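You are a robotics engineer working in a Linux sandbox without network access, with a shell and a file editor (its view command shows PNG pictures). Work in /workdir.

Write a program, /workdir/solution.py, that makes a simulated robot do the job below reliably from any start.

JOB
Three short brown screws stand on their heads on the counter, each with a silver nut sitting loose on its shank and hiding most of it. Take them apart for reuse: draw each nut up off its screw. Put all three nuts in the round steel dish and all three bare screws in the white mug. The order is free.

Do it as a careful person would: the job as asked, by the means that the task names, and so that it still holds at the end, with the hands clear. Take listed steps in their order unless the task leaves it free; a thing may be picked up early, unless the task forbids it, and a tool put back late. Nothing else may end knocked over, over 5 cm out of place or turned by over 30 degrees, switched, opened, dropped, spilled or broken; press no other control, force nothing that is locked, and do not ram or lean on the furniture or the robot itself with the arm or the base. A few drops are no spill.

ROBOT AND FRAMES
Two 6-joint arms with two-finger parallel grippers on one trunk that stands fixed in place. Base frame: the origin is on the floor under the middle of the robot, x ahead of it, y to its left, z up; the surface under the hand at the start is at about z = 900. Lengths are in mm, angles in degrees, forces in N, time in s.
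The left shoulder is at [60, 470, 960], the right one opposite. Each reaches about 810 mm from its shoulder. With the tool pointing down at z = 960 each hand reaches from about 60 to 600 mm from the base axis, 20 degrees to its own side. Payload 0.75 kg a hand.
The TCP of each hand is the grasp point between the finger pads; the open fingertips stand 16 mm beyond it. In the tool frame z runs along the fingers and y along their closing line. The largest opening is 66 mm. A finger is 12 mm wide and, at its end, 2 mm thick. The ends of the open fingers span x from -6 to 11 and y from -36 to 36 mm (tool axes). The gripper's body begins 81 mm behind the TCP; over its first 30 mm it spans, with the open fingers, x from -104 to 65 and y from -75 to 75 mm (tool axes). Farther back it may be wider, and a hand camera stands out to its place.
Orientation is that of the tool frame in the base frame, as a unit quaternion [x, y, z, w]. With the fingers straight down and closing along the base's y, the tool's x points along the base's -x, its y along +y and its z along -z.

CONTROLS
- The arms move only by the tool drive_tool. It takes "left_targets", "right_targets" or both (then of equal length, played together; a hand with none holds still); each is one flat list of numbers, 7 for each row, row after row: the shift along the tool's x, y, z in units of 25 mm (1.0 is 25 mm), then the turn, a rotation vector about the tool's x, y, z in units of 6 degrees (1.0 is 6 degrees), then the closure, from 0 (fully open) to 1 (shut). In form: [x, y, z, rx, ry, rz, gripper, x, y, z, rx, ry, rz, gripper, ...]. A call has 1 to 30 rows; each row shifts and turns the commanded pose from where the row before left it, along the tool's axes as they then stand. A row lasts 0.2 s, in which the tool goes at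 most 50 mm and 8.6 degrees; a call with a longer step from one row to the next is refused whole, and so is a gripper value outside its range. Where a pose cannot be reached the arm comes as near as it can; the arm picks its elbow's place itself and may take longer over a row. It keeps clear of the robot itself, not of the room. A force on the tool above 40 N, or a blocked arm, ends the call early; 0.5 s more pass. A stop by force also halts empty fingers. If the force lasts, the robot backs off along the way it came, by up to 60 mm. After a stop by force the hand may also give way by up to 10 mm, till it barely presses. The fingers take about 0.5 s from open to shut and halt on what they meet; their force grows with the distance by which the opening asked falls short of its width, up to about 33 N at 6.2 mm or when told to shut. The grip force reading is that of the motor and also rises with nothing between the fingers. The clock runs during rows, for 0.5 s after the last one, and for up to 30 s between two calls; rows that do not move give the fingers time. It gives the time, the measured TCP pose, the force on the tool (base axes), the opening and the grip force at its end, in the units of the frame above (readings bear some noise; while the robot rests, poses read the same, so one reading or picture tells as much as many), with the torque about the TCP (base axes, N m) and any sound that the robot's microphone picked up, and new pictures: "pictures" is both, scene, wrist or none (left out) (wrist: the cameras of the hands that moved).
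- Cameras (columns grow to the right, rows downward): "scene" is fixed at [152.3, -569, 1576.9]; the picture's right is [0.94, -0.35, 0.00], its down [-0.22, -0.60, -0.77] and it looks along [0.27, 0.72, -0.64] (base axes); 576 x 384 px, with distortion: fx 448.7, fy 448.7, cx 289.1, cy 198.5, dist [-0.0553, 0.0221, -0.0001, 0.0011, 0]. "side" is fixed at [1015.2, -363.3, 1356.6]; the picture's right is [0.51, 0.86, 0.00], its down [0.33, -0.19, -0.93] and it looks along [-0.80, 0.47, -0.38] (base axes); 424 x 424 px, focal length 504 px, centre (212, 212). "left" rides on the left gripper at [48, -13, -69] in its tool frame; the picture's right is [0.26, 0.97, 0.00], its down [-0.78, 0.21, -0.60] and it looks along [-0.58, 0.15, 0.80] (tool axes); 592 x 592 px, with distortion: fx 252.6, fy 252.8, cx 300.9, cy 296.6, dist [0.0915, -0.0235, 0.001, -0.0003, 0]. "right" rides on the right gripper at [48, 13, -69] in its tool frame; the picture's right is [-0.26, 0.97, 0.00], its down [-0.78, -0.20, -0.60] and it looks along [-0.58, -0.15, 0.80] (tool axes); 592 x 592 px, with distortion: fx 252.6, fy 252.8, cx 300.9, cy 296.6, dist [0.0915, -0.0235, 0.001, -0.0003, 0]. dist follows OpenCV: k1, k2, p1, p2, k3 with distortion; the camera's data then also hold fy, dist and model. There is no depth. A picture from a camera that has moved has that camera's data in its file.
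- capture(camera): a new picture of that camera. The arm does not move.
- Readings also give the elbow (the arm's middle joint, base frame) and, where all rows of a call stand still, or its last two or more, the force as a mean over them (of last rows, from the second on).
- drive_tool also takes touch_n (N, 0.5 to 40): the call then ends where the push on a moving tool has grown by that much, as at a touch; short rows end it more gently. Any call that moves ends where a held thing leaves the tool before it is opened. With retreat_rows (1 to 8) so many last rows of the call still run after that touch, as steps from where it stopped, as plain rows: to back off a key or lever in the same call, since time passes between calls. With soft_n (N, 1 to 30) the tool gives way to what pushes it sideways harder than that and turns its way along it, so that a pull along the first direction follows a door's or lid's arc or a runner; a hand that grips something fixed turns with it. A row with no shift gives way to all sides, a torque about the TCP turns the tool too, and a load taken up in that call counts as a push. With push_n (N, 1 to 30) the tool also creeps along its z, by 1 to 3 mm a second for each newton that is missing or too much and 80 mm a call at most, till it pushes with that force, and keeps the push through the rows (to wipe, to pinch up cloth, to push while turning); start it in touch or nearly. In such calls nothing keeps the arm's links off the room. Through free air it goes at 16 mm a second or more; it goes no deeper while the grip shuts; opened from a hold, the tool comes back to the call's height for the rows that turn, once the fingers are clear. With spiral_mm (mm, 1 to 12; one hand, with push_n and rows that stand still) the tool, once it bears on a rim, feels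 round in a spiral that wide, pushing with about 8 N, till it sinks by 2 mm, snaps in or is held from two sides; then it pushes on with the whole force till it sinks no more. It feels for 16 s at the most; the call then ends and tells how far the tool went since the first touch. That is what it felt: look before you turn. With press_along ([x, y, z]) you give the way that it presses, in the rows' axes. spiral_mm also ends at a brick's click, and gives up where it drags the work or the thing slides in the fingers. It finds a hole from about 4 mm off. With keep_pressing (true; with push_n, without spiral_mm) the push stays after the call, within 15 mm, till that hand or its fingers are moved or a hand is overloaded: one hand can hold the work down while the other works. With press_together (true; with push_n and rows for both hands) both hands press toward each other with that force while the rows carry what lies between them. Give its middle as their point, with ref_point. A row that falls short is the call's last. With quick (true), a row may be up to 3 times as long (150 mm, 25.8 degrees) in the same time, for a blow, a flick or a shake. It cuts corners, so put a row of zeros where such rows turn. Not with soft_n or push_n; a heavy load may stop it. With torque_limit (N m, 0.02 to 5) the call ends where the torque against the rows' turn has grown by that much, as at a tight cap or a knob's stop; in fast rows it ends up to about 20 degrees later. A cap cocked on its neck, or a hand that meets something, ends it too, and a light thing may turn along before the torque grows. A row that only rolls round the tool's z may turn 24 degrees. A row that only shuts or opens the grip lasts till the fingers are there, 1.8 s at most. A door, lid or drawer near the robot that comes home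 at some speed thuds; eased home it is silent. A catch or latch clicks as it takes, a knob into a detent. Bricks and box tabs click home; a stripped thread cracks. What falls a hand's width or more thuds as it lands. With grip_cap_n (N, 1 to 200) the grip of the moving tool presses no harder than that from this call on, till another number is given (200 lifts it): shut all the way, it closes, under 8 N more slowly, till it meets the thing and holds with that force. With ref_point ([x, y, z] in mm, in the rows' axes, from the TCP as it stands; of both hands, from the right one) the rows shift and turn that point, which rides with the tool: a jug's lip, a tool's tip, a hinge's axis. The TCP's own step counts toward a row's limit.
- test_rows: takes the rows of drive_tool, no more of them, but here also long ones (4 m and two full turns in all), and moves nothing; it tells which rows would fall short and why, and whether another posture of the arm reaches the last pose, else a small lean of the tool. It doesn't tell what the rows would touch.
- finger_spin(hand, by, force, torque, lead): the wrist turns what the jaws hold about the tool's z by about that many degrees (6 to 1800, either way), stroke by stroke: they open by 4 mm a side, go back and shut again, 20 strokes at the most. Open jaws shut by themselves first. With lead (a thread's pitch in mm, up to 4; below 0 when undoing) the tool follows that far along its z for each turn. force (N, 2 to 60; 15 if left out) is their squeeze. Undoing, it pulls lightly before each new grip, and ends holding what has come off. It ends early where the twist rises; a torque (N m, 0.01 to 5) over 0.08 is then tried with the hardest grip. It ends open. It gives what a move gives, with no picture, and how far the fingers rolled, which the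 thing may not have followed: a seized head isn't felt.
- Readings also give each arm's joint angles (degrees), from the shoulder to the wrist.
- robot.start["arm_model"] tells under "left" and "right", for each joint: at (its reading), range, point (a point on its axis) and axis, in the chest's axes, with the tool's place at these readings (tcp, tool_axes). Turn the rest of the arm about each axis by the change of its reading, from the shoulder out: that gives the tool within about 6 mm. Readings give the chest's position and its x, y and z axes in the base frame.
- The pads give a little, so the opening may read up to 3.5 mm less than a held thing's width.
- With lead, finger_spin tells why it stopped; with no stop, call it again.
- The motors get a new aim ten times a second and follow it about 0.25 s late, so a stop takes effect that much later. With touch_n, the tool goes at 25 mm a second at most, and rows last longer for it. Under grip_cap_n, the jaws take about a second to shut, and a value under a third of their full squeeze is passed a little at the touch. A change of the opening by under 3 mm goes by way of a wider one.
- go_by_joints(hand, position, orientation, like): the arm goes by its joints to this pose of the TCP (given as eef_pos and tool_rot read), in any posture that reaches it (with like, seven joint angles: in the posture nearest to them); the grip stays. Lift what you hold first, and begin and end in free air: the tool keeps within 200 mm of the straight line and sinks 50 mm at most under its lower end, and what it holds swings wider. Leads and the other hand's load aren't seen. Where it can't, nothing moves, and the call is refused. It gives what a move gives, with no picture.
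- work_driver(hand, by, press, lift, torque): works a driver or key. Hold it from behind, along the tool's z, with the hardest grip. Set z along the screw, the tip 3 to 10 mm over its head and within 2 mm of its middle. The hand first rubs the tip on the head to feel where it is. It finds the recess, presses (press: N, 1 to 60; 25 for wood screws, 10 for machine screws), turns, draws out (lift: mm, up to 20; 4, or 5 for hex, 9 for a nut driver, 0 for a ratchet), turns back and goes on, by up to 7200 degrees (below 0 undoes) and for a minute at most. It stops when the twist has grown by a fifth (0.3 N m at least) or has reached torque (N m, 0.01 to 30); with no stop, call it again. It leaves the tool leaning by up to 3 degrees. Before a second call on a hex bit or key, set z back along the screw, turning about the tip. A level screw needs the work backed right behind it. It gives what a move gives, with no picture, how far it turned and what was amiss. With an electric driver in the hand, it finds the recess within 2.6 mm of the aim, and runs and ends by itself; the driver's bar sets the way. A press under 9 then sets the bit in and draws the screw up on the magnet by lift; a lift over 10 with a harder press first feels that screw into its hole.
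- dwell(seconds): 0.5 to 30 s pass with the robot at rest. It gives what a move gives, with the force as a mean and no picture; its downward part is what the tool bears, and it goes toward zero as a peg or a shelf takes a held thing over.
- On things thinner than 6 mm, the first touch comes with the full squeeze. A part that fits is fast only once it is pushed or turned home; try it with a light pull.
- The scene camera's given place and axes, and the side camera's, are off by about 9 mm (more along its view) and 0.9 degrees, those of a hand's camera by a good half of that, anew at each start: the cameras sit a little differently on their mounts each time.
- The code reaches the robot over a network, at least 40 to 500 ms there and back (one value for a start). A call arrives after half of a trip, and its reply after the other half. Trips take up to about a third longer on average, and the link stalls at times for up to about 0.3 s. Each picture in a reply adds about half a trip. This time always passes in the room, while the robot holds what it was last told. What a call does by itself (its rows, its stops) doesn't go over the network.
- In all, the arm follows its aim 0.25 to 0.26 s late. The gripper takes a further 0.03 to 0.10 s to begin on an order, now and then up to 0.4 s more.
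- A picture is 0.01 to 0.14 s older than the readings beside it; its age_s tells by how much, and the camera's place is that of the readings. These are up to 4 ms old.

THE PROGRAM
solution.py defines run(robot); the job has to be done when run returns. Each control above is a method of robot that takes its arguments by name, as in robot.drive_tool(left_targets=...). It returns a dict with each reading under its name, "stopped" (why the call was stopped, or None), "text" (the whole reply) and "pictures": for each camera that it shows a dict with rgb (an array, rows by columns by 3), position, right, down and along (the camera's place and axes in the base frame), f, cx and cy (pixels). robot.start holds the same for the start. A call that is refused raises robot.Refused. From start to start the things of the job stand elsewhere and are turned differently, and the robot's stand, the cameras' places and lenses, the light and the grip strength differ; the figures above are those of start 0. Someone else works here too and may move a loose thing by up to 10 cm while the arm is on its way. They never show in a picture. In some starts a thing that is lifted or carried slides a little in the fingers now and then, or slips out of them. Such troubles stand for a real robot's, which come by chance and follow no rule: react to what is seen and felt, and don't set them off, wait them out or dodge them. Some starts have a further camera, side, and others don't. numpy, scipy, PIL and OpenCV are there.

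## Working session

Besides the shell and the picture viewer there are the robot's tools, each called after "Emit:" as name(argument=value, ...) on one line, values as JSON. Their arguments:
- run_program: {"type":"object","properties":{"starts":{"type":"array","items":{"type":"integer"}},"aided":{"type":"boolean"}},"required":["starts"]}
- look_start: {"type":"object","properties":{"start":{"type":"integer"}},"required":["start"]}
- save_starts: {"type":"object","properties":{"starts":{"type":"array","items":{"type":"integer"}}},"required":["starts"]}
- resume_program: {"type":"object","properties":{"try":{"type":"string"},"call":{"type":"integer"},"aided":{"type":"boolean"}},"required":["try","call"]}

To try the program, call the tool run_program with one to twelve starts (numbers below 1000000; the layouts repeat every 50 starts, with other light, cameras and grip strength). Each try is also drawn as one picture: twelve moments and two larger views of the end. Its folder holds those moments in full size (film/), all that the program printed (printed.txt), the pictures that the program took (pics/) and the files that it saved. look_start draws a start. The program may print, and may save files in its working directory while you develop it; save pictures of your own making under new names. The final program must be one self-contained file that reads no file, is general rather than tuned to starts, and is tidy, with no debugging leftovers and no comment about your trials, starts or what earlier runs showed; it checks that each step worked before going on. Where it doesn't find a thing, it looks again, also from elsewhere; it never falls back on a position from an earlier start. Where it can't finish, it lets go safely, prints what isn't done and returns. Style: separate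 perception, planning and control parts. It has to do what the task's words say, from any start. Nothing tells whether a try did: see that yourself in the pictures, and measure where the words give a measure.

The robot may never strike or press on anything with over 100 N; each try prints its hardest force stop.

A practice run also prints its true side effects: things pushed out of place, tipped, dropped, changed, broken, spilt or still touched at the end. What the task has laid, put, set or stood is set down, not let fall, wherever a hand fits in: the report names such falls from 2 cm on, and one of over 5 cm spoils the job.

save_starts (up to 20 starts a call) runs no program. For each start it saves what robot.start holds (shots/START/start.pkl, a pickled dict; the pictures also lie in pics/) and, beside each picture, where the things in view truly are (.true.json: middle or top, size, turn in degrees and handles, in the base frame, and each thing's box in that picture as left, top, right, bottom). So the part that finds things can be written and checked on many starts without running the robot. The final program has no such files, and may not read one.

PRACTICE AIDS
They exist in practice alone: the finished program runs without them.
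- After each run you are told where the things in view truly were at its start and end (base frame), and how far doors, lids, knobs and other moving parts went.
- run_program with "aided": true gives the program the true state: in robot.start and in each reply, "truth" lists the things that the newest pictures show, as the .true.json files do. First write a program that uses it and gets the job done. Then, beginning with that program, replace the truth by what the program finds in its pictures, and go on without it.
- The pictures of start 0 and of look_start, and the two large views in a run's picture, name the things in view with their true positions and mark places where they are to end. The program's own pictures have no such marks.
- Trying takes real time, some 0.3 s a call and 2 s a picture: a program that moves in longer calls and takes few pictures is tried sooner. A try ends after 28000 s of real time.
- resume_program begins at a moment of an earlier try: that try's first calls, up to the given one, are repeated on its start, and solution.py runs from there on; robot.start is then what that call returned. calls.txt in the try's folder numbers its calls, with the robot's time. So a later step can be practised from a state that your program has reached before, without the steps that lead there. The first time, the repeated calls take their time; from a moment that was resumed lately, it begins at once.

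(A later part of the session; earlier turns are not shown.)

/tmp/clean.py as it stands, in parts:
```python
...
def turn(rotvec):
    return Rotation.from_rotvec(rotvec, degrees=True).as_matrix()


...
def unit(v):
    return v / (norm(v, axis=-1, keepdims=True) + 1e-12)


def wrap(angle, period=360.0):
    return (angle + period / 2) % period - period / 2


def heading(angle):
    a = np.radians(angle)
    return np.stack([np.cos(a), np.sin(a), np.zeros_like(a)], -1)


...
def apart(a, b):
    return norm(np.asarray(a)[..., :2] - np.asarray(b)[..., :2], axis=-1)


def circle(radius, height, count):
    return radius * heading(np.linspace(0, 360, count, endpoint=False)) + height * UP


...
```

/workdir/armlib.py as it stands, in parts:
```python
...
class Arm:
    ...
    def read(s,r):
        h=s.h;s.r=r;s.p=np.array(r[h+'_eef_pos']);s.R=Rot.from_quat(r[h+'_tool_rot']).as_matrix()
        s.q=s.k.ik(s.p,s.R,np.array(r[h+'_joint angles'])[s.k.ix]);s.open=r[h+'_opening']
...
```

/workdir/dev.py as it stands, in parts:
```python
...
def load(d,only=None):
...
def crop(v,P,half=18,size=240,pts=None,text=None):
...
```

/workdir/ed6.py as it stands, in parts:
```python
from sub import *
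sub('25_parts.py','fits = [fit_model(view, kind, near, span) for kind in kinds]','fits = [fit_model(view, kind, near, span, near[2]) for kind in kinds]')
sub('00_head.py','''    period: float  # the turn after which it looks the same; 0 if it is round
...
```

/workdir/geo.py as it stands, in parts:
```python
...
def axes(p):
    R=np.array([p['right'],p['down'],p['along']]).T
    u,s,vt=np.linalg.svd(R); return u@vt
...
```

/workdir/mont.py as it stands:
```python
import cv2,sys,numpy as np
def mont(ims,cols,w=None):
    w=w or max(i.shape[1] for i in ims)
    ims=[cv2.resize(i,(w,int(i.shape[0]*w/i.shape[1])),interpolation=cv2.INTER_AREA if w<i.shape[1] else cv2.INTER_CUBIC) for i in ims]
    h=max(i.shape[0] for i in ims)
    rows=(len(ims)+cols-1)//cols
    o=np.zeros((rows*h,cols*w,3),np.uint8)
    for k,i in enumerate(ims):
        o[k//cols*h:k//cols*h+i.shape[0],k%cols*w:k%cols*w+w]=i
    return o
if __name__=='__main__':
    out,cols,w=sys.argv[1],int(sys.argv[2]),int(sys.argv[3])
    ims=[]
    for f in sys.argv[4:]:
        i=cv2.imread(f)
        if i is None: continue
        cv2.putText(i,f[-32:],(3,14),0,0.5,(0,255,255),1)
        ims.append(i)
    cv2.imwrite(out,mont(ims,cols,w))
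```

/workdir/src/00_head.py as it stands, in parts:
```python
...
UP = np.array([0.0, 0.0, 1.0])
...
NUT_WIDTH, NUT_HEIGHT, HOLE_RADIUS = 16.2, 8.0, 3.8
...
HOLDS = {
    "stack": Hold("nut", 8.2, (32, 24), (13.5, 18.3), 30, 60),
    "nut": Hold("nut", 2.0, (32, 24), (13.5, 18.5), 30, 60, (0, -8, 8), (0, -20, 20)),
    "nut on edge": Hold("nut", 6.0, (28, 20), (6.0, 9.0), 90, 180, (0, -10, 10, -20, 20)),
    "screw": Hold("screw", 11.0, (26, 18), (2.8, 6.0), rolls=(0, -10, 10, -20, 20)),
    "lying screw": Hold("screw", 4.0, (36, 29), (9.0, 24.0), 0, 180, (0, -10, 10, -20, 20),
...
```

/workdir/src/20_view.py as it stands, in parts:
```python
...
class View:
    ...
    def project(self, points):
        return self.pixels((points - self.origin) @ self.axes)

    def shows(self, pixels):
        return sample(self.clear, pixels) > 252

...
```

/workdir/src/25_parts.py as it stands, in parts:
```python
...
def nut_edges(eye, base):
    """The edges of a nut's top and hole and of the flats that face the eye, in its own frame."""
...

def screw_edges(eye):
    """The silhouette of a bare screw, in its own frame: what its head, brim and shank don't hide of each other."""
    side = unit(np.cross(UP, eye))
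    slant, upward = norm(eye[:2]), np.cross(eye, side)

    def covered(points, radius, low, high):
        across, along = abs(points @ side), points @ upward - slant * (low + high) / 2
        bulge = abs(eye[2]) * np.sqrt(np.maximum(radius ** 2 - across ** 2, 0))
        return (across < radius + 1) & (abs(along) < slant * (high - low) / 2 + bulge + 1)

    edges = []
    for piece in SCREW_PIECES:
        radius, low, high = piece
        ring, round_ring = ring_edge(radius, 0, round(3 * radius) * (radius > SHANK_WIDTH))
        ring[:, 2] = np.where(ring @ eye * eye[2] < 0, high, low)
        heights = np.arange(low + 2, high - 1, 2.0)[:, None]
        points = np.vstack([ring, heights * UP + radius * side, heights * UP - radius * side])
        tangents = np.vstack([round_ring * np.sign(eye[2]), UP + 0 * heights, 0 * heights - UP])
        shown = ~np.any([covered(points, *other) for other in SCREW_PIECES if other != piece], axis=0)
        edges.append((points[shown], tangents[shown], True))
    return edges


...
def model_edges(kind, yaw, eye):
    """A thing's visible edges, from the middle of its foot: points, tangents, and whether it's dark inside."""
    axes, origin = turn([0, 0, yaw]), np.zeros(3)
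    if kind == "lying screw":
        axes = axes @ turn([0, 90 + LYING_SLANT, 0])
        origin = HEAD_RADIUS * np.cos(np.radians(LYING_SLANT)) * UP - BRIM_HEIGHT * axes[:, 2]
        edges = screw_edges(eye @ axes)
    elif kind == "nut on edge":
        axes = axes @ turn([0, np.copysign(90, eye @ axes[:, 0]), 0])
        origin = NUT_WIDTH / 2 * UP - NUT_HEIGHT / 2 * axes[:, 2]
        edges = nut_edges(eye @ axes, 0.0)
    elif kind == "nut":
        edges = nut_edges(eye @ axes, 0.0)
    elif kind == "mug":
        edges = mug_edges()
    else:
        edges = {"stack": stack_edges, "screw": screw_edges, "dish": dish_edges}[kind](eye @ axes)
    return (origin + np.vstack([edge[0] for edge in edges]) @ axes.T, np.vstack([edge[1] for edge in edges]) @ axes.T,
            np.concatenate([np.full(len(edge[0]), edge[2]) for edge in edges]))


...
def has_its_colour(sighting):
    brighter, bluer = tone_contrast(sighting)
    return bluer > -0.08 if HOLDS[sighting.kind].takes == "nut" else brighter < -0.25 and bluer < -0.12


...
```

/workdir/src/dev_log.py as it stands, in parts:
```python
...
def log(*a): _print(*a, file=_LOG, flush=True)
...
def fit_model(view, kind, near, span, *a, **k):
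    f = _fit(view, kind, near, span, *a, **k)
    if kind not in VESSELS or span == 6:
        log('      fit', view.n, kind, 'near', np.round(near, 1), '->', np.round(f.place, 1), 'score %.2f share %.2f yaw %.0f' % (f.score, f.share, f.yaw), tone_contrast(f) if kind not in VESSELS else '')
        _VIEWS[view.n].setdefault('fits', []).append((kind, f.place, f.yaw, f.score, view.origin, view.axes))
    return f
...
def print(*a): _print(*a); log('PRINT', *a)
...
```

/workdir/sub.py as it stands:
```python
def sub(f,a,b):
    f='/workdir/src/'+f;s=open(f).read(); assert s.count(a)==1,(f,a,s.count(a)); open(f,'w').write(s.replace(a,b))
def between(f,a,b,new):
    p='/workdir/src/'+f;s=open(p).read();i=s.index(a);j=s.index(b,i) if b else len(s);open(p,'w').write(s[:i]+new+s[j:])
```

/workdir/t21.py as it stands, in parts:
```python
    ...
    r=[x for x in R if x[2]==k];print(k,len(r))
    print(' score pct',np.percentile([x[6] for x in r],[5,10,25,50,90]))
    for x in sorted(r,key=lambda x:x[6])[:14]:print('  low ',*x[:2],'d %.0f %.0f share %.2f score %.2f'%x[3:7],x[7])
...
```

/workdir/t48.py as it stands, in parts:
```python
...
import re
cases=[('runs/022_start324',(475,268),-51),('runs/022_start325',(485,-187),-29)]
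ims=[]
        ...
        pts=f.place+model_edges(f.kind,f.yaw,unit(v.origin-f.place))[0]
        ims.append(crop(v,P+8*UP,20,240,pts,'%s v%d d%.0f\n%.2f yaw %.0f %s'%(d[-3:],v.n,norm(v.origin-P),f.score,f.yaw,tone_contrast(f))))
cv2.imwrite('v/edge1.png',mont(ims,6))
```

View /workdir/v/edge1.png

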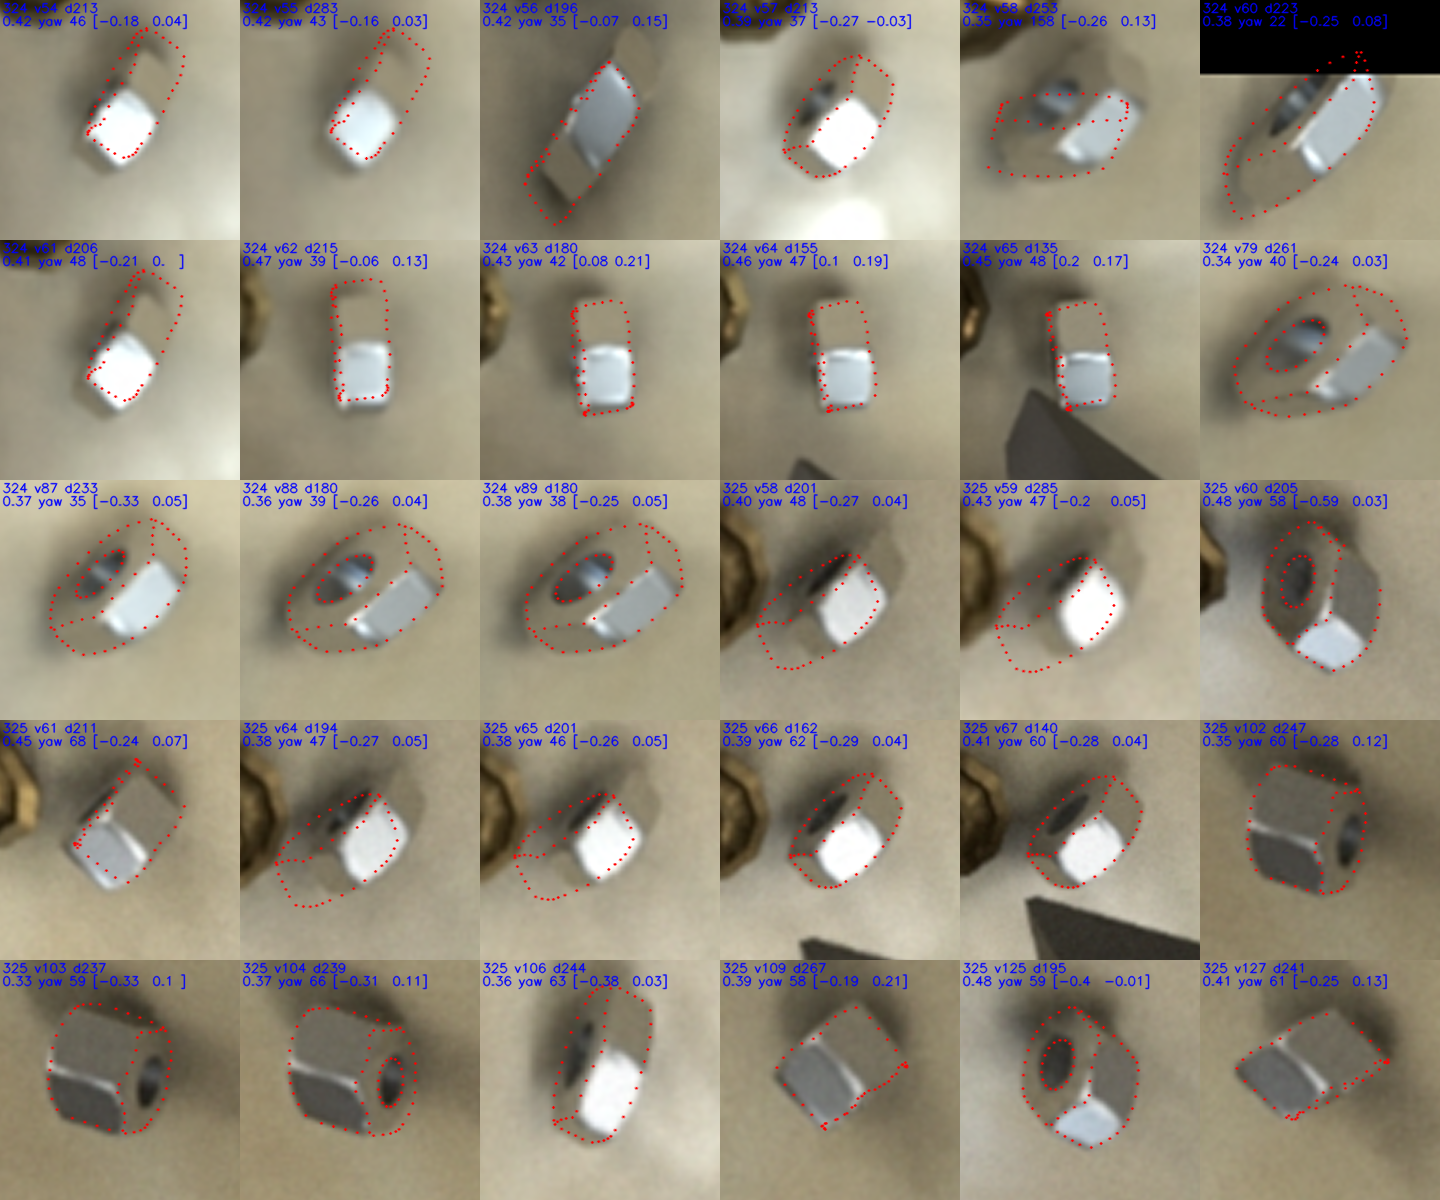

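```bash
cd /workdir && grep -H "^> seize.*nut on edge" runs/0{1[0-9],2[0-9]}_*/log.txt | cut -c1-170; echo; grep -H "identify.*-> S(nut on edge" runs/0{1[5-9],2[0-9]}_*/log.txt | cut -c1-170; echo; grep -H "identify.*-> S(" runs/0{1[5-9],2[0-9]}_*/log.txt | python3 -c "
import sys,re,numpy as np
for l in sys.stdin:
    m=re.search(r'-> S\(([a-z ]+) \[([^\]]*)\] ([\d.]+)',l); p=np.array(m[2].split(),float)
    if np.hypot(*p[:2])>660: print(l[:150].strip())
"
```

```text
runs/022_start325/log.txt:> seize . left P(nut on edge [717.9 386.6 898. ] sb0) Pose([719.3 387.4 905.9] yaw 28 tilt 32 cost 33 op 28)
runs/022_start330/log.txt:> seize . left P(nut on edge [328.  284.4 897.2] sb0) Pose([328.  284.4 903.2] yaw -50 tilt 0 cost 2 op 28)

runs/015_start113/log.txt:  = identify . . P(stack [494.    1.4 900. ] sb0) . . -> S(nut on edge [469.6  11.8 898.2] 0.58) cpu 0.9
runs/015_start113/log.txt:  = identify . . P(nut on edge [469.2  12.4 899.7] sb1) . . -> S(nut on edge [469.2  13.6 901.9] 0.56) cpu 1.0
runs/015_start113/log.txt:  = identify . . P(nut on edge [469.7  13.  900.2] sb2) . . -> S(nut on edge [469.7  14.  901.2] 0.54) cpu 1.0
runs/015_start113/log.txt:  = identify . . P(nut on edge [470.   13.6 900.2] sb3) . . -> S(nut on edge [467.9  15.2 901.9] 0.49) cpu 0.9
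runs/017_start204/log.txt:  = identify . . P(nut [407.9 144.7 899.8] sb1) . . -> S(nut on edge [461.2  80.6 901.7] 0.55) cpu 0.7
runs/020_start310/log.txt:  = identify . . P(nut [674.  200.2 900. ] sb0) . . -> S(nut on edge [703.7 320.8 901.9] 0.58) cpu 0.5
runs/022_start325/log.txt:  = identify . . P(nut [ 479.6 -189.   900. ] sb0) . . -> S(nut on edge [ 485.4 -186.8  898. ] 0.49) cpu 0.5
runs/022_start325/log.txt:  = identify . . P(nut on edge [ 484.3 -187.   899.6] sb1) . . -> S(nut on edge [ 485.6 -186.5  898. ] 0.49) cpu 0.5
runs/022_start325/log.txt:  = identify . . P(nut on edge [ 484.4 -186.7  899.6] sb2) . . -> S(nut on edge [ 486.9 -186.4  897. ] 0.50) cpu 0.8
runs/022_start325/log.txt:  = identify . . P(nut on edge [ 485.  -186.7  899.5] sb3) . . -> S(nut on edge [ 486.2 -186.5  897.8] 0.50) cpu 0.5
runs/022_start325/log.txt:  = identify . . P(nut [718. 376. 900.] sb0) . . -> S(nut on edge [724.5 386.9 902.1] 0.50) cpu 0.8
runs/022_start325/log.txt:  = identify . . P(nut [690. 240. 900.] sb0) . . -> S(nut on edge [712.9 374.4 898. ] 0.58) cpu 0.4
runs/022_start325/log.txt:  = identify . . P(nut on edge [711.2 373.1 899.9] sb0) . . -> S(nut on edge [724.8 386.5 901.8] 0.48) cpu 1.2
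runs/022_start326/log.txt:  = identify . . P(nut [450.  212.8 900. ] sb0) . . -> S(nut on edge [448.2 218.2 898. ] 0.53) cpu 0.8
runs/022_start329/log.txt:  = identify . . P(nut [685.3 241.7 900. ] sb0) . . -> S(nut on edge [711.1 371.8 901.8] 0.58) cpu 0.6
runs/022_start330/log.txt:  = identify . . P(nut [324.9 282.1 900. ] sb0) . . -> S(nut on edge [327.6 283.4 898. ] 0.50) cpu 0.5

runs/018_start256/log.txt:  = identify . . P(screw [ 703.2 -432.7  900. ] sb0) . . -> S(screw [ 707.5 -439.9  904.8] 0.57) cpu 0.7
runs/018_start256/log.txt:  = identify . . P(screw [ 708.1 -442.2  904.6] sb1) . . -> S(lying screw [ 703.8 -443.7  907.9] 0.69) cpu 0.9
runs/018_start256/log.txt:  = identify . . P(lying screw [ 707.2 -440.3  898.7] sb2) . . -> S(lying screw [ 705.9 -444.8  902.6] 0.62) cpu 1.0
runs/018_start256/log.txt:  = identify . . P(lying screw [ 706.2 -445.1  899.5] sb3) . . -> S(lying screw [ 705.3 -445.3  902.3] 0.63) cpu 0.6
runs/018_start256/log.txt:  = identify . . P(screw [ 697.5 -433.5  900. ] sb0) . . -> S(screw [ 705.2 -438.8  904.3] 0.58) cpu 0.7
runs/018_start256/log.txt:  = identify . . P(screw [ 707.  -440.7  903.8] sb1) . . -> S(screw [ 704.4 -439.9  906.2] 0.54) cpu 0.5
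runs/018_start256/log.txt:  = identify . . P(screw [ 706.9 -440.5  904.1] sb2) . . -> S(screw [ 705.5 -439.   905.6] 0.56) cpu 0.7
runs/018_start256/log.txt:  = identify . . P(screw [ 707.3 -440.3  904.5] sb3) . . -> S(screw [ 705.9 -442.3  909.4] 0.65) cpu 0.5
runs/018_start264/log.txt:  = identify . . P(stack [713.2 330.  900. ] sb0) . . -> S(lying screw [709.2 335.5 901.8] 0.51) cpu 1.3
runs/019_start306/log.txt:  = identify . . P(screw [ 701.9 -437.2  900. ] sb0) . . -> S(lying screw [ 705.5 -442.9  902.1] 0.68) cpu 0.6
runs/019_start306/log.txt:  = identify . . P(lying screw [ 707.4 -443.7  898.9] sb1) . . -> S(lying screw [ 705.8 -439.2  902. ] 0.62) cpu 0.7
runs/019_start306/log.txt:  = identify . . P(lying screw [ 697.2 -438.1  902.2] sb2) . . -> S(lying screw [ 704.4 -442.7  903.9] 0.64) cpu 0.7
runs/019_start306/log.txt:  = identify . . P(lying screw [ 706.9 -443.2  899.5] sb3) . . -> S(lying screw [ 704.9 -443.4  903. ] 0.64) cpu 0.5
runs/020_start305/log.txt:  = identify . . P(screw [ 665.6 -185.9  900. ] sb0) . . -> S(screw [ 675.3 -184.9  898.2] 0.72) cpu 0.6
runs/020_start310/log.txt:  = identify . . P(nut [674.  200.2 900. ] sb0) . . -> S(nut on edge [703.7 320.8 901.9] 0.58) cpu 0.5
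runs/022_start325/log.txt:  = identify . . P(nut [718. 376. 900.] sb0) . . -> S(nut on edge [724.5 386.9 902.1] 0.50) cpu 0.8
runs/022_start325/log.txt:  = identify . . P(nut [690. 240. 900.] sb0) . . -> S(nut on edge [712.9 374.4 898. ] 0.58) cpu 0.4
runs/022_start325/log.txt:  = identify . . P(nut on edge [711.2 373.1 899.9] sb0) . . -> S(nut on edge [724.8 386.5 901.8] 0.48) cpu 1.2
runs/022_start329/log.txt:  = identify . . P(nut [685.3 241.7 900. ] sb0) . . -> S(nut on edge [711.1 371.8 901.8] 0.58) cpu 0.6
```

```bash
cd /workdir && cat > t49.py <<'EOF'
from dev import *
import re
# true on-edge cases: run, place, first line, last line
def views(d,P,l0,l1,R=300):
    L=open(d+'/log.txt').read().split('\n')
    ks=[int(m[1]) for l in L[l0:l1] for m in [re.search(r'^   view (\d+)',l)] if m]
    st,V,M=load(d,ks)
    return [v for v in V if norm(v.origin-P)<R and v.shows(v.project(P+circle(14,8,8))).all()]
if __name__=='__main__':
  for s in (326,330,329,322):
    print(s)
    for i,l in enumerate(open('runs/022_start%d/log.txt'%s)):
        if re.search('^> put_away|DROP|PRINT|^> seize|SCENE',l): print(i,l[:110].rstrip())
EOF
python3 t49.py
```

```text
326
42 SCENE P(stack [ 484.2 -209.3  900. ] sb0) P(stack [442.9 202.4 900. ] sb0) P(stack [ 355.1 -203.   900. ] sb0)
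43 > put_away . P(stack [ 355.1 -203.   900. ] sb0)
76 > seize . right P(stack [ 354.7 -202.1  899.6] sb0) Pose([ 354.7 -202.1  907.8] yaw 26 tilt 0 cost 1 op 32)
86 DROP nut [ 0.73 -0.18 51.22]
90 PRINT Setback with a nut: it slipped out of the fingers.
93 > put_away . P(nut [ 355.7 -201.6  900. ] sb0)
122 > seize . right P(stack [ 355.  -201.9  900.9] sb0) Pose([ 355.  -201.9  909.1] yaw 29 tilt 0 cost 2 op 32)
149 > put_away . P(screw [ 355.2 -201.8  900. ] sb0)
181 > seize . right P(screw [ 355.1 -200.8  899.7] sb0) Pose([ 355.1 -200.8  910.7] yaw 42 tilt 0 cost 0 op 26)
208 > put_away . P(stack [442.9 202.4 900. ] sb0)
241 > seize . left P(stack [448.3 210.4 899.8] sb0) Pose([448.3 210.4 908. ] yaw -30 tilt 0 cost 1 op 32)
248 DROP nut [ 1.51  2.08 41.49]
252 PRINT Setback with a nut: it slipped out of the fingers.
255 > put_away . P(nut [450.  212.8 900. ] sb0)
273 PRINT Setback with a nut on edge: there's no room to take it.
275 > put_away . P(nut on edge [447.9 218.4 899.9] sb1)
360 > put_away . P(screw [447.3 211.3 900. ] sb0)
392 > seize . left P(screw [447.7 209.1 900.3] sb0) Pose([447.7 209.1 911.3] yaw -34 tilt 0 cost 0 op 26)
412 > put_away . P(screw [360.1 -35.6 900. ] sb0)
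447 > seize . right P(screw [358.6 -38.7 899.9] sb0) Pose([358.6 -38.7 910.9] yaw 55 tilt 0 cost 0 op 26)
457 DROP screw [358.57 -38.96 939.43]
461 PRINT Setback with a screw: it slipped out of the fingers.
464 > put_away . P(screw [359.3 -38.1 900. ] sb0)
500 > seize . right P(screw [359.  -39.1 899.9] sb0) Pose([359.  -39.1 910.9] yaw 55 tilt 0 cost 0 op 26)
530 > put_away . P(stack [ 484.2 -209.3  900. ] sb0)
564 > seize . right P(stack [ 485.3 -210.7  900.4] sb0) Pose([ 485.4 -209.7  909.8] yaw 85 tilt 20 cost 27 op 32)
592 > put_away . P(screw [ 485.3 -211.5  900. ] sb0)
627 > seize . right P(screw [ 484.6 -212.   900.2] sb0) Pose([ 485.  -211.3  912.1] yaw 61 tilt 16 cost 21 op 26)
731 SCENE P(nut [427.9 218.2 900. ] sb0) 274.0 [88.5 90. ]
732 > put_away . P(nut [427.9 218.2 900. ] sb0)
762 > seize . left P(nut [432.5 222.  899.4] sb0) Pose([432.5 222.  901.4] yaw -58 tilt 0 cost 3 op 32)
853 PRINT All nuts are in the dish.
854 PRINT All screws are in the mug.
330
50 SCENE P(stack [ 480.7 -208.9  900. ] sb0) P(stack [443.1 208.8 900. ] sb0) P(stack [ 354.4 -202.   900. ] sb0)
51 > put_away . P(stack [ 354.4 -202.   900. ] sb0)
84 > seize . right P(stack [ 354.  -198.5  899.5] sb0) Pose([ 354.  -198.5  907.7] yaw 30 tilt 0 cost 2 op 32)
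91 DROP nut [ 0.56 -0.22 47.76]
95 PRINT Setback with a nut: it slipped out of the fingers.
98 > put_away . P(nut [ 353.8 -198.8  900. ] sb0)
127 > seize . right P(stack [ 353.8 -198.8  899.7] sb0) Pose([ 353.8 -198.8  907.9] yaw 29 tilt 0 cost 2 op 32)
154 > put_away . P(screw [ 353.8 -198.8  900. ] sb0)
187 > seize . right P(screw [ 352.9 -198.9  900.2] sb0) Pose([ 352.9 -198.9  911.2] yaw 43 tilt 0 cost 0 op 26)
211 > put_away . P(stack [443.1 208.8 900. ] sb0)
244 > seize . left P(stack [445.9 208.5 900.3] sb0) Pose([445.9 208.5 908.5] yaw -29 tilt 0 cost 1 op 32)
251 DROP nut [-1.42  1.66 42.53]
255 PRINT Setback with a nut: it slipped out of the fingers.
258 > put_away . P(nut [444.4 211.7 900. ] sb0)
352 > put_away . P(screw [445.4 208.9 900. ] sb0)
384 > seize . left P(screw [446.8 207.7 900.9] sb0) Pose([446.8 207.7 911.9] yaw -34 tilt 0 cost 0 op 26)
407 > put_away . P(screw [363.8 -41.8 900. ] sb0)
446 > seize . right P(screw [363.3 -43.9 900.1] sb0) Pose([363.3 -43.9 911.1] yaw 55 tilt 0 cost 0 op 26)
456 DROP screw [364.38 -43.99 936.46]
460 PRINT Setback with a screw: it slipped out of the fingers.
463 > put_away . P(screw [363.6 -43.8 900. ] sb0)
502 > seize . right P(screw [363.1 -44.4 900.3] sb0) Pose([363.1 -44.4 911.3] yaw 55 tilt 0 cost 0 op 26)
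533 > put_away . P(stack [ 480.7 -208.9  900. ] sb0)
566 > seize . right P(stack [ 482.8 -210.   900. ] sb0) Pose([ 482.8 -210.   908.2] yaw 29 tilt 0 cost 1 op 32)
600 > put_away . P(screw [ 483.2 -209.9  900. ] sb0)
633 > seize . right P(screw [ 482.6 -210.1  900. ] sb0) Pose([ 482.6 -210.1  911. ] yaw 32 tilt 0 cost 0 op 26)
747 SCENE P(nut [323.7 282.7 900. ] sb0) 276.0 [231.]
748 > put_away . P(nut [323.7 282.7 900. ] sb0)
881 SCENE P(nut [324.9 282.1 900. ] sb0) 275.0 [231.]
882 > put_away . P(nut [324.9 282.1 900. ] sb0)
911 > seize . left P(nut on edge [328.  284.4 897.2] sb0) Pose([328.  284.4 903.2] yaw -50 tilt 0 cost 2 op 28)
1002 PRINT All nuts are in the dish.
1003 PRINT All screws are in the mug.
329
50 SCENE P(stack [ 502.  -209.7  900. ] sb0) P(stack [ 367.  -198.2  900. ] sb0) P(stack [451.6 210.4 900. ] sb0)
51 > put_away . P(stack [451.6 210.4 900. ] sb0)
83 > seize . left P(stack [454.1 212.1 900.4] sb0) Pose([454.1 212.1 908.6] yaw -31 tilt 0 cost 0 op 32)
90 DROP nut [-1.37  1.27 45.6 ]
94 PRINT Setback with a nut: it slipped out of the fingers.
97 > put_away . P(nut [452.2 213.5 900. ] sb0)
127 > seize . left P(stack [454.3 212.1 900.3] sb0) Pose([454.3 212.1 908.5] yaw -28 tilt 0 cost 1 op 32)
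154 > put_away . P(screw [453.7 212.1 900. ] sb0)
187 > seize . left P(screw [454.4 212.6 900.2] sb0) Pose([454.4 212.6 911.2] yaw -33 tilt 0 cost 0 op 26)
210 > put_away . P(screw [359.   36.7 900. ] sb0)
242 > seize . right P(screw [356.   34.6 899.5] sb0) Pose([356.4  35.1 911.2] yaw 44 tilt 12 cost 14 op 26)
249 DROP screw [353.7   31.99 941.61]
253 PRINT Setback with a screw: it slipped out of the fingers.
256 > put_away . P(screw [353.   31.7 900. ] sb0)
288 > seize . right P(lying screw [333.2  32.6 899.2] sb0) Pose([333.8  32.7 903.9] yaw 9 tilt 12 cost 23 op 36)
316 > put_away . P(stack [ 367.  -198.2  900. ] sb0)
351 > seize . right P(stack [ 362.3 -197.1  899.1] sb0) Pose([ 362.3 -197.1  907.3] yaw 89 tilt 0 cost 6 op 32)
358 DROP nut [-1.94 -2.57 33.99]
362 PRINT Setback with a nut: it slipped out of the fingers.
365 > put_away . P(nut [ 360.5 -200.4  900. ] sb0)
464 > put_away . P(screw [ 362.3 -197.6  900. ] sb0)
497 > seize . right P(screw [ 362.3 -197.6  900.5] sb0) Pose([ 362.3 -197.6  911.5] yaw 72 tilt 0 cost 4 op 26)
521 > put_away . P(stack [ 502.  -209.7  900. ] sb0)
555 > seize . right P(stack [ 491.7 -208.9  900.9] sb0) Pose([ 491.7 -208.9  909.1] yaw 30 tilt 0 cost 0 op 32)
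578 > put_away . P(nut [383.8  74.4 900. ] sb0)
612 > seize . left P(nut [379.8  74.4 899.7] sb0) Pose([379.8  74.4 901.7] yaw -66 tilt 0 cost 2 op 32)
636 > put_away . P(screw [ 491.4 -208.7  900. ] sb0)
671 > seize . right P(screw [ 491.5 -208.6  900.5] sb0) Pose([ 491.5 -208.6  911.5] yaw 31 tilt 0 cost 0 op 26)
784 SCENE P(nut [685.3 241.7 900. ] sb0) 284.0 [99.]
785 > put_away . P(nut [685.3 241.7 900. ] sb0)
797 > put_away . P(nut on edge [712.2 372.5 900.3] sb0)
915 SCENE P(nut [ 286. -242.  900.] sb0) 284.0 [99.]
916 > put_away . P(nut [ 286. -242.  900.] sb0)
947 > seize . right P(nut [ 290.  -244.6  897.6] sb0) Pose([ 290.  -244.6  899.6] yaw 56 tilt 0 cost 2 op 32)
970 > put_away . P(nut [368.7  58.8 900. ] sb0)
1003 > seize . left P(nut [367.9  55.6 899.6] sb0) Pose([367.9  55.6 901.6] yaw -76 tilt 0 cost 3 op 32)
1089 PRINT All nuts are in the dish.
1090 PRINT All screws are in the mug.
322
48 SCENE P(stack [ 436.8 -259.5  900. ] sb0) P(stack [393.5 161.4 900. ] sb0) P(stack [ 307.2 -246.1  900. ] sb0)
49 > put_away . P(stack [ 307.2 -246.1  900. ] sb0)
81 > seize . right P(stack [ 303.3 -245.6  899.4] sb0) Pose([ 303.3 -245.6  907.6] yaw 31 tilt 0 cost 1 op 32)
88 DROP nut [ 0.27 -0.54 49.3 ]
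92 PRINT Setback with a nut: it slipped out of the fingers.
95 > put_away . P(nut [ 302.5 -245.1  900. ] sb0)
124 > seize . right P(stack [ 302.6 -245.3  899.2] sb0) Pose([ 302.6 -245.3  907.4] yaw 31 tilt 0 cost 2 op 32)
151 > put_away . P(screw [ 302.4 -245.   900. ] sb0)
181 > seize . right P(screw [ 303.  -245.   899.7] sb0) Pose([ 303.  -245.   910.7] yaw 43 tilt 0 cost 0 op 26)
205 > put_away . P(stack [393.5 161.4 900. ] sb0)
238 > seize . left P(stack [393.2 158.6 900.6] sb0) Pose([393.2 158.6 908.8] yaw -31 tilt 0 cost 1 op 32)
245 DROP nut [-0.22  3.36 39.76]
249 PRINT Setback with a nut: it slipped out of the fingers.
252 > put_away . P(nut [393.  162.1 900. ] sb0)
264 PRINT Setback with a nut: there's no room to take it.
266 > put_away . P(nut [398.  175.1 899.8] sb1)
277 PRINT Setback with a nut: there's no room to take it.
279 > put_away . P(screw [392.8 158.1 900. ] sb0)
309 > seize . left P(screw [393.8 155.7 901.1] sb0) Pose([394.5 156.6 914.8] yaw -103 tilt 22 cost 69 op 26)
339 > put_away . P(screw [320.7 -53.  900. ] sb0)
374 > seize . right P(screw [320.5 -55.5 899.9] sb0) Pose([320.5 -55.5 910.9] yaw 58 tilt 0 cost 0 op 26)
381 DROP screw [321.5  -56.15 941.8 ]
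385 PRINT Setback with a screw: it slipped out of the fingers.
388 > put_away . P(screw [321.4 -57.4 900. ] sb0)
423 > seize . right P(screw [315.6 -56.6 899.9] sb0) Pose([315.6 -56.6 910.9] yaw 58 tilt 0 cost 0 op 26)
447 > put_away . P(stack [ 436.8 -259.5  900. ] sb0)
480 > seize . right P(stack [ 431.9 -259.1  899.5] sb0) Pose([ 431.9 -259.1  907.7] yaw 27 tilt 0 cost 3 op 32)
508 > put_away . P(screw [ 432.1 -259.1  900. ] sb0)
538 > seize . right P(screw [ 431.9 -259.2  899.6] sb0) Pose([ 431.9 -259.2  910.6] yaw 30 tilt 0 cost 0 op 26)
562 > put_away . P(nut [397.8 174.7 899.8] sb2)
595 > seize . left P(nut [397.4 173.1 901. ] sb2) Pose([397.4 173.1 903. ] yaw -23 tilt 0 cost 2 op 32)
681 PRINT All nuts are in the dish.
682 PRINT All screws are in the mug.
```

```bash
cd /workdir && cat > t50.py <<'EOF'
from t49 import *
import dev
N=int(sys.argv[1]); HX=float(sys.argv[2]); HY=float(sys.argv[3])
_me=dev.model_edges
def me(kind,yaw,eye):
    p,t,d=_me(kind,yaw,eye)
    if kind=='nut on edge' and N:
        faces=heading(np.repeat(np.arange(4)*90.0,N)); along=np.cross(UP,faces)
        pts=((faces+np.tile(np.linspace(-.75,.75,N),4)[:,None]*along)*[HX,HY,0]+NUT_WIDTH*UP)
        R=turn(yaw*UP).T
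        p,t,d=np.vstack([p,pts@R]),np.vstack([t,along@R]),np.r_[d,np.zeros(4*N,bool)]
    return p,t,d
dev.model_edges=me
cases=[('runs/022_start324',(475,268),39,310,1300),('runs/022_start325',(485,-187),61,328,1490),('runs/022_start330',(328,284),40,255,915)]
ims=[];R=[]
for d,P,yaw,a,b in cases:
    P=np.r_[P,900.];seen=[]
    for v in views(d,P,a,b):
        if any(norm(v.origin-o)<12 for o in seen): continue
        seen.append(v.origin)
        f=dev.fit_model(v,'nut on edge',P+[3,-2,0],10,900)
        pts=f.place+me(f.kind,f.yaw,unit(v.origin-f.place))[0]
        R.append((f.score,abs(wrap(f.yaw-yaw,180)),apart(f.place,P)))
        ims.append(crop(v,P+8*UP,20,170,pts,'%s v%d d%.0f\n%.2f yaw %.0f'%(d[-3:],v.n,norm(v.origin-P),f.score,wrap(f.yaw-yaw,180))))
R=np.array(R);print(sys.argv[1:],len(R),'score pct',np.percentile(R[:,0],[0,10,25,50,75,100]),'yaw>15:',(R[:,1]>15).sum(),'yaw med',np.median(R[:,1]),'off>5',(R[:,2]>5).sum())
cv2.imwrite('v/edge_%d.png'%N,mont(ims[:63],9))
EOF
for n in 0 6 12 20; do python3 t50.py $n 3.9 4.7 & done; python3 t50.py 13 3.6 4.4 & wait
```

```text
['0', '3.9', '4.7'] 38 score pct [0.32 0.34 0.37 0.41 0.46 0.55] yaw>15: 3 yaw med 2.5 off>5 3
['6', '3.9', '4.7'] 38 score pct [0.32 0.38 0.43 0.46 0.5  0.58] yaw>15: 0 yaw med 2.0 off>5 0
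['13', '3.6', '4.4'] 38 score pct [0.35 0.43 0.49 0.53 0.55 0.62] yaw>15: 0 yaw med 2.0 off>5 0
['12', '3.9', '4.7'] 38 score pct [0.37 0.41 0.47 0.52 0.54 0.6 ] yaw>15: 0 yaw med 2.0 off>5 0
['20', '3.9', '4.7'] 38 score pct [0.4  0.44 0.49 0.56 0.58 0.63] yaw>15: 0 yaw med 2.0 off>5 0
```

View /workdir/v/edge_20.png

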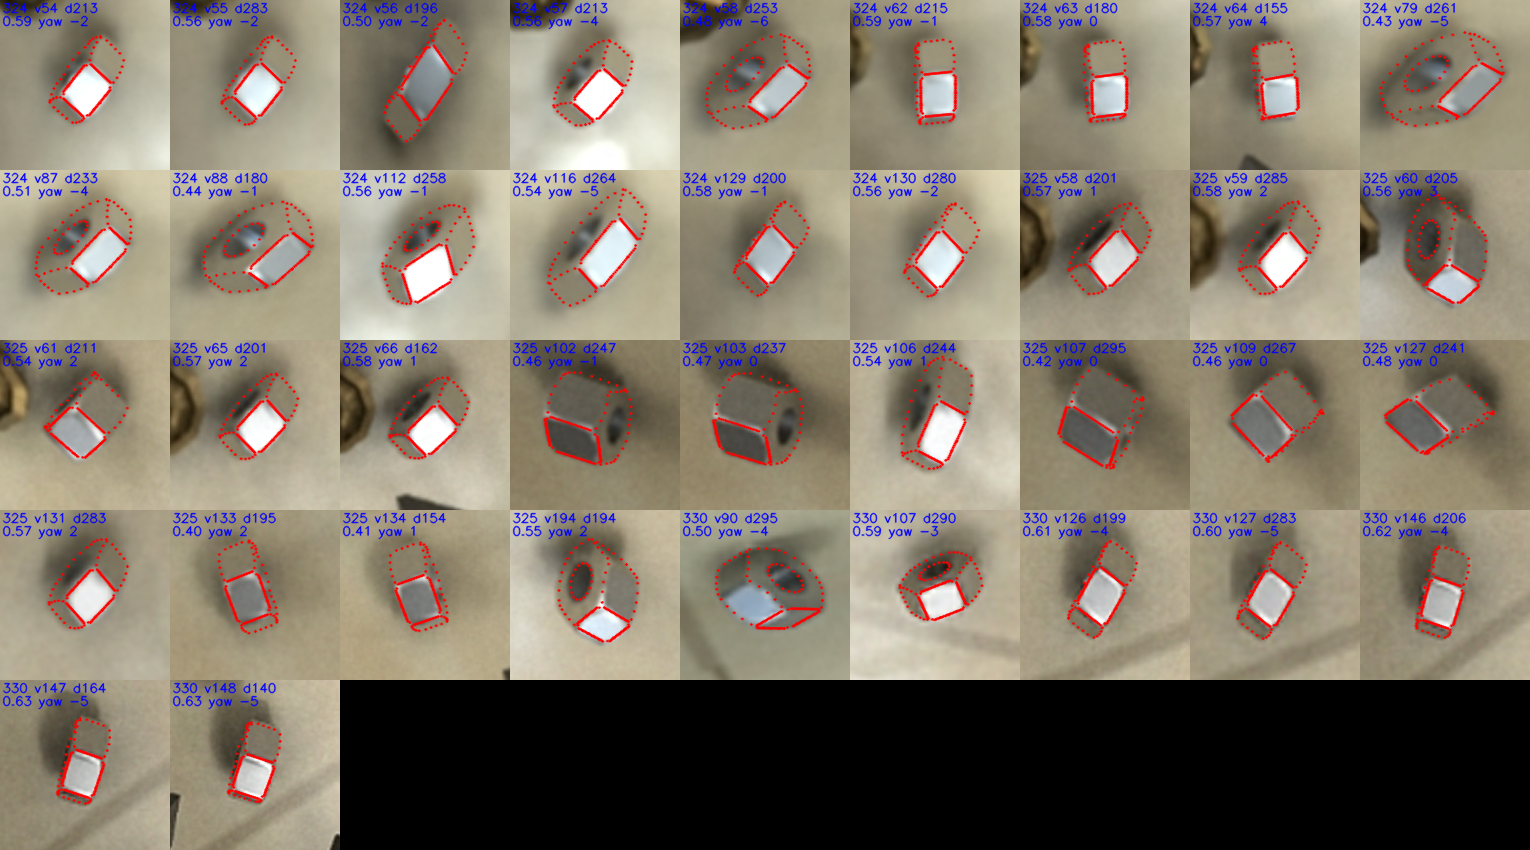

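```bash
cd /workdir && cat > ed9.py <<'EOF'
from sub import *
f='25_parts.py'
sub(f,'''def screw_edges(eye):''','''def flat_edges(side):
    """The outline of one flat of a nut, densely: of a nut on edge, only the top flat doesn't mirror the counter."""
    outward = heading(np.repeat(np.arange(4) * 90.0, 18))[:, [2, 0, 1]]
    along = np.cross([1, 0, 0], outward)
    square = outward + np.tile(np.linspace(-0.75, 0.75, 18), 4)[:, None] * along
    return [(square * [0, 4.5, 3.7] + [side * NUT_WIDTH / 2, 0, NUT_HEIGHT / 2], along, False)]


def screw_edges(eye):''')
sub(f,'''        origin = NUT_WIDTH / 2 * UP - NUT_HEIGHT / 2 * axes[:, 2]
        edges = nut_edges(eye @ axes, 0.0)
''','''        origin = NUT_WIDTH / 2 * UP - NUT_HEIGHT / 2 * axes[:, 2]
        edges = nut_edges(eye @ axes, 0.0) + flat_edges(axes[2, 0])
''')
EOF
python3 ed9.py; python3 t50.py 0 1 1; cat > t51.py <<'EOF'
from dev import *
import re
from multiprocessing import Pool
rx=re.compile(r'fit (\d+) ([a-z ]+) near \[([^\]]*)\] -> \[([^\]]*)\] score ([\d.]+) share ([\d.]+) yaw (-?\d+) \[([^\]]*)\]')
A=lambda s:np.array(s.split(),float)
def job(d):
    groups={};ctx=''
    for l in open(d+'/log.txt'):
        if l.startswith('> '): ctx=' '.join(l.split()[1:4:2]) if 'look_into' in l else l.split()[1]
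        m=rx.search(l)
        if m: groups.setdefault((int(m[1]),m[3],ctx),{})[m[2]]=(A(m[4]),float(m[5]),float(m[6]),A(m[8]))
    groups={k:g for k,g in groups.items() if 'nut on edge' in g and g['nut on edge'][2]>0.97 and len(g)>1}
    st,V,M=load(d,{k[0] for k in groups});V={v.n:v for v in V};out=[]
    for (n,near,ctx),g in groups.items():
        near=A(near);f=fit_model(V[n],'nut on edge',near,8 if 'look_into' in ctx else 10,near[2])
        def col(k,t): return t[1]>-0.08 if HOLDS[k].takes=='nut' else t[0]<-.25 and t[1]<-.12
        others={k:x[1] for k,x in g.items() if k!='nut on edge' and col(k,x[3])}
        bk=max(others,key=others.get,default=None);bs=others.get(bk,0)
        im=None
        if f.good and has_its_colour(f) and f.score>bs-0.03:
            im=crop(V[n],f.place+8*UP,30,150,f.place+model_edges(f.kind,f.yaw,unit(V[n].origin-f.place))[0][::3],'%s v%d %s\n%.2f (%.2f) %s %.2f'%(d[-3:],n,ctx[-4:],f.score,g['nut on edge'][1],(bk or '')[:5],bs))
        out.append((d,n,ctx,f.place,f.yaw,f.score,g['nut on edge'][1],bk,bs,im))
    return out
if __name__=='__main__':
    R=sum(Pool(8).map(job,sorted(glob.glob('runs/02[12]_start*'))),[])
    pickle.dump(R,open('edge.pkl','wb'))
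    W=[r for r in R if r[-1] is not None];print(len(R),len(W))
    cv2.imwrite('v/edge2.png',mont([r[-1] for r in W[:80]],10))
EOF
nproc; time python3 t51.py
```

```text
['0', '1', '1'] 38 score pct [0.37 0.45 0.51 0.56 0.58 0.64] yaw>15: 0 yaw med 2.0 off>5 0
2
717 51
real	3m54.762s
user	7m33.565s
sys	0m3.230s
```

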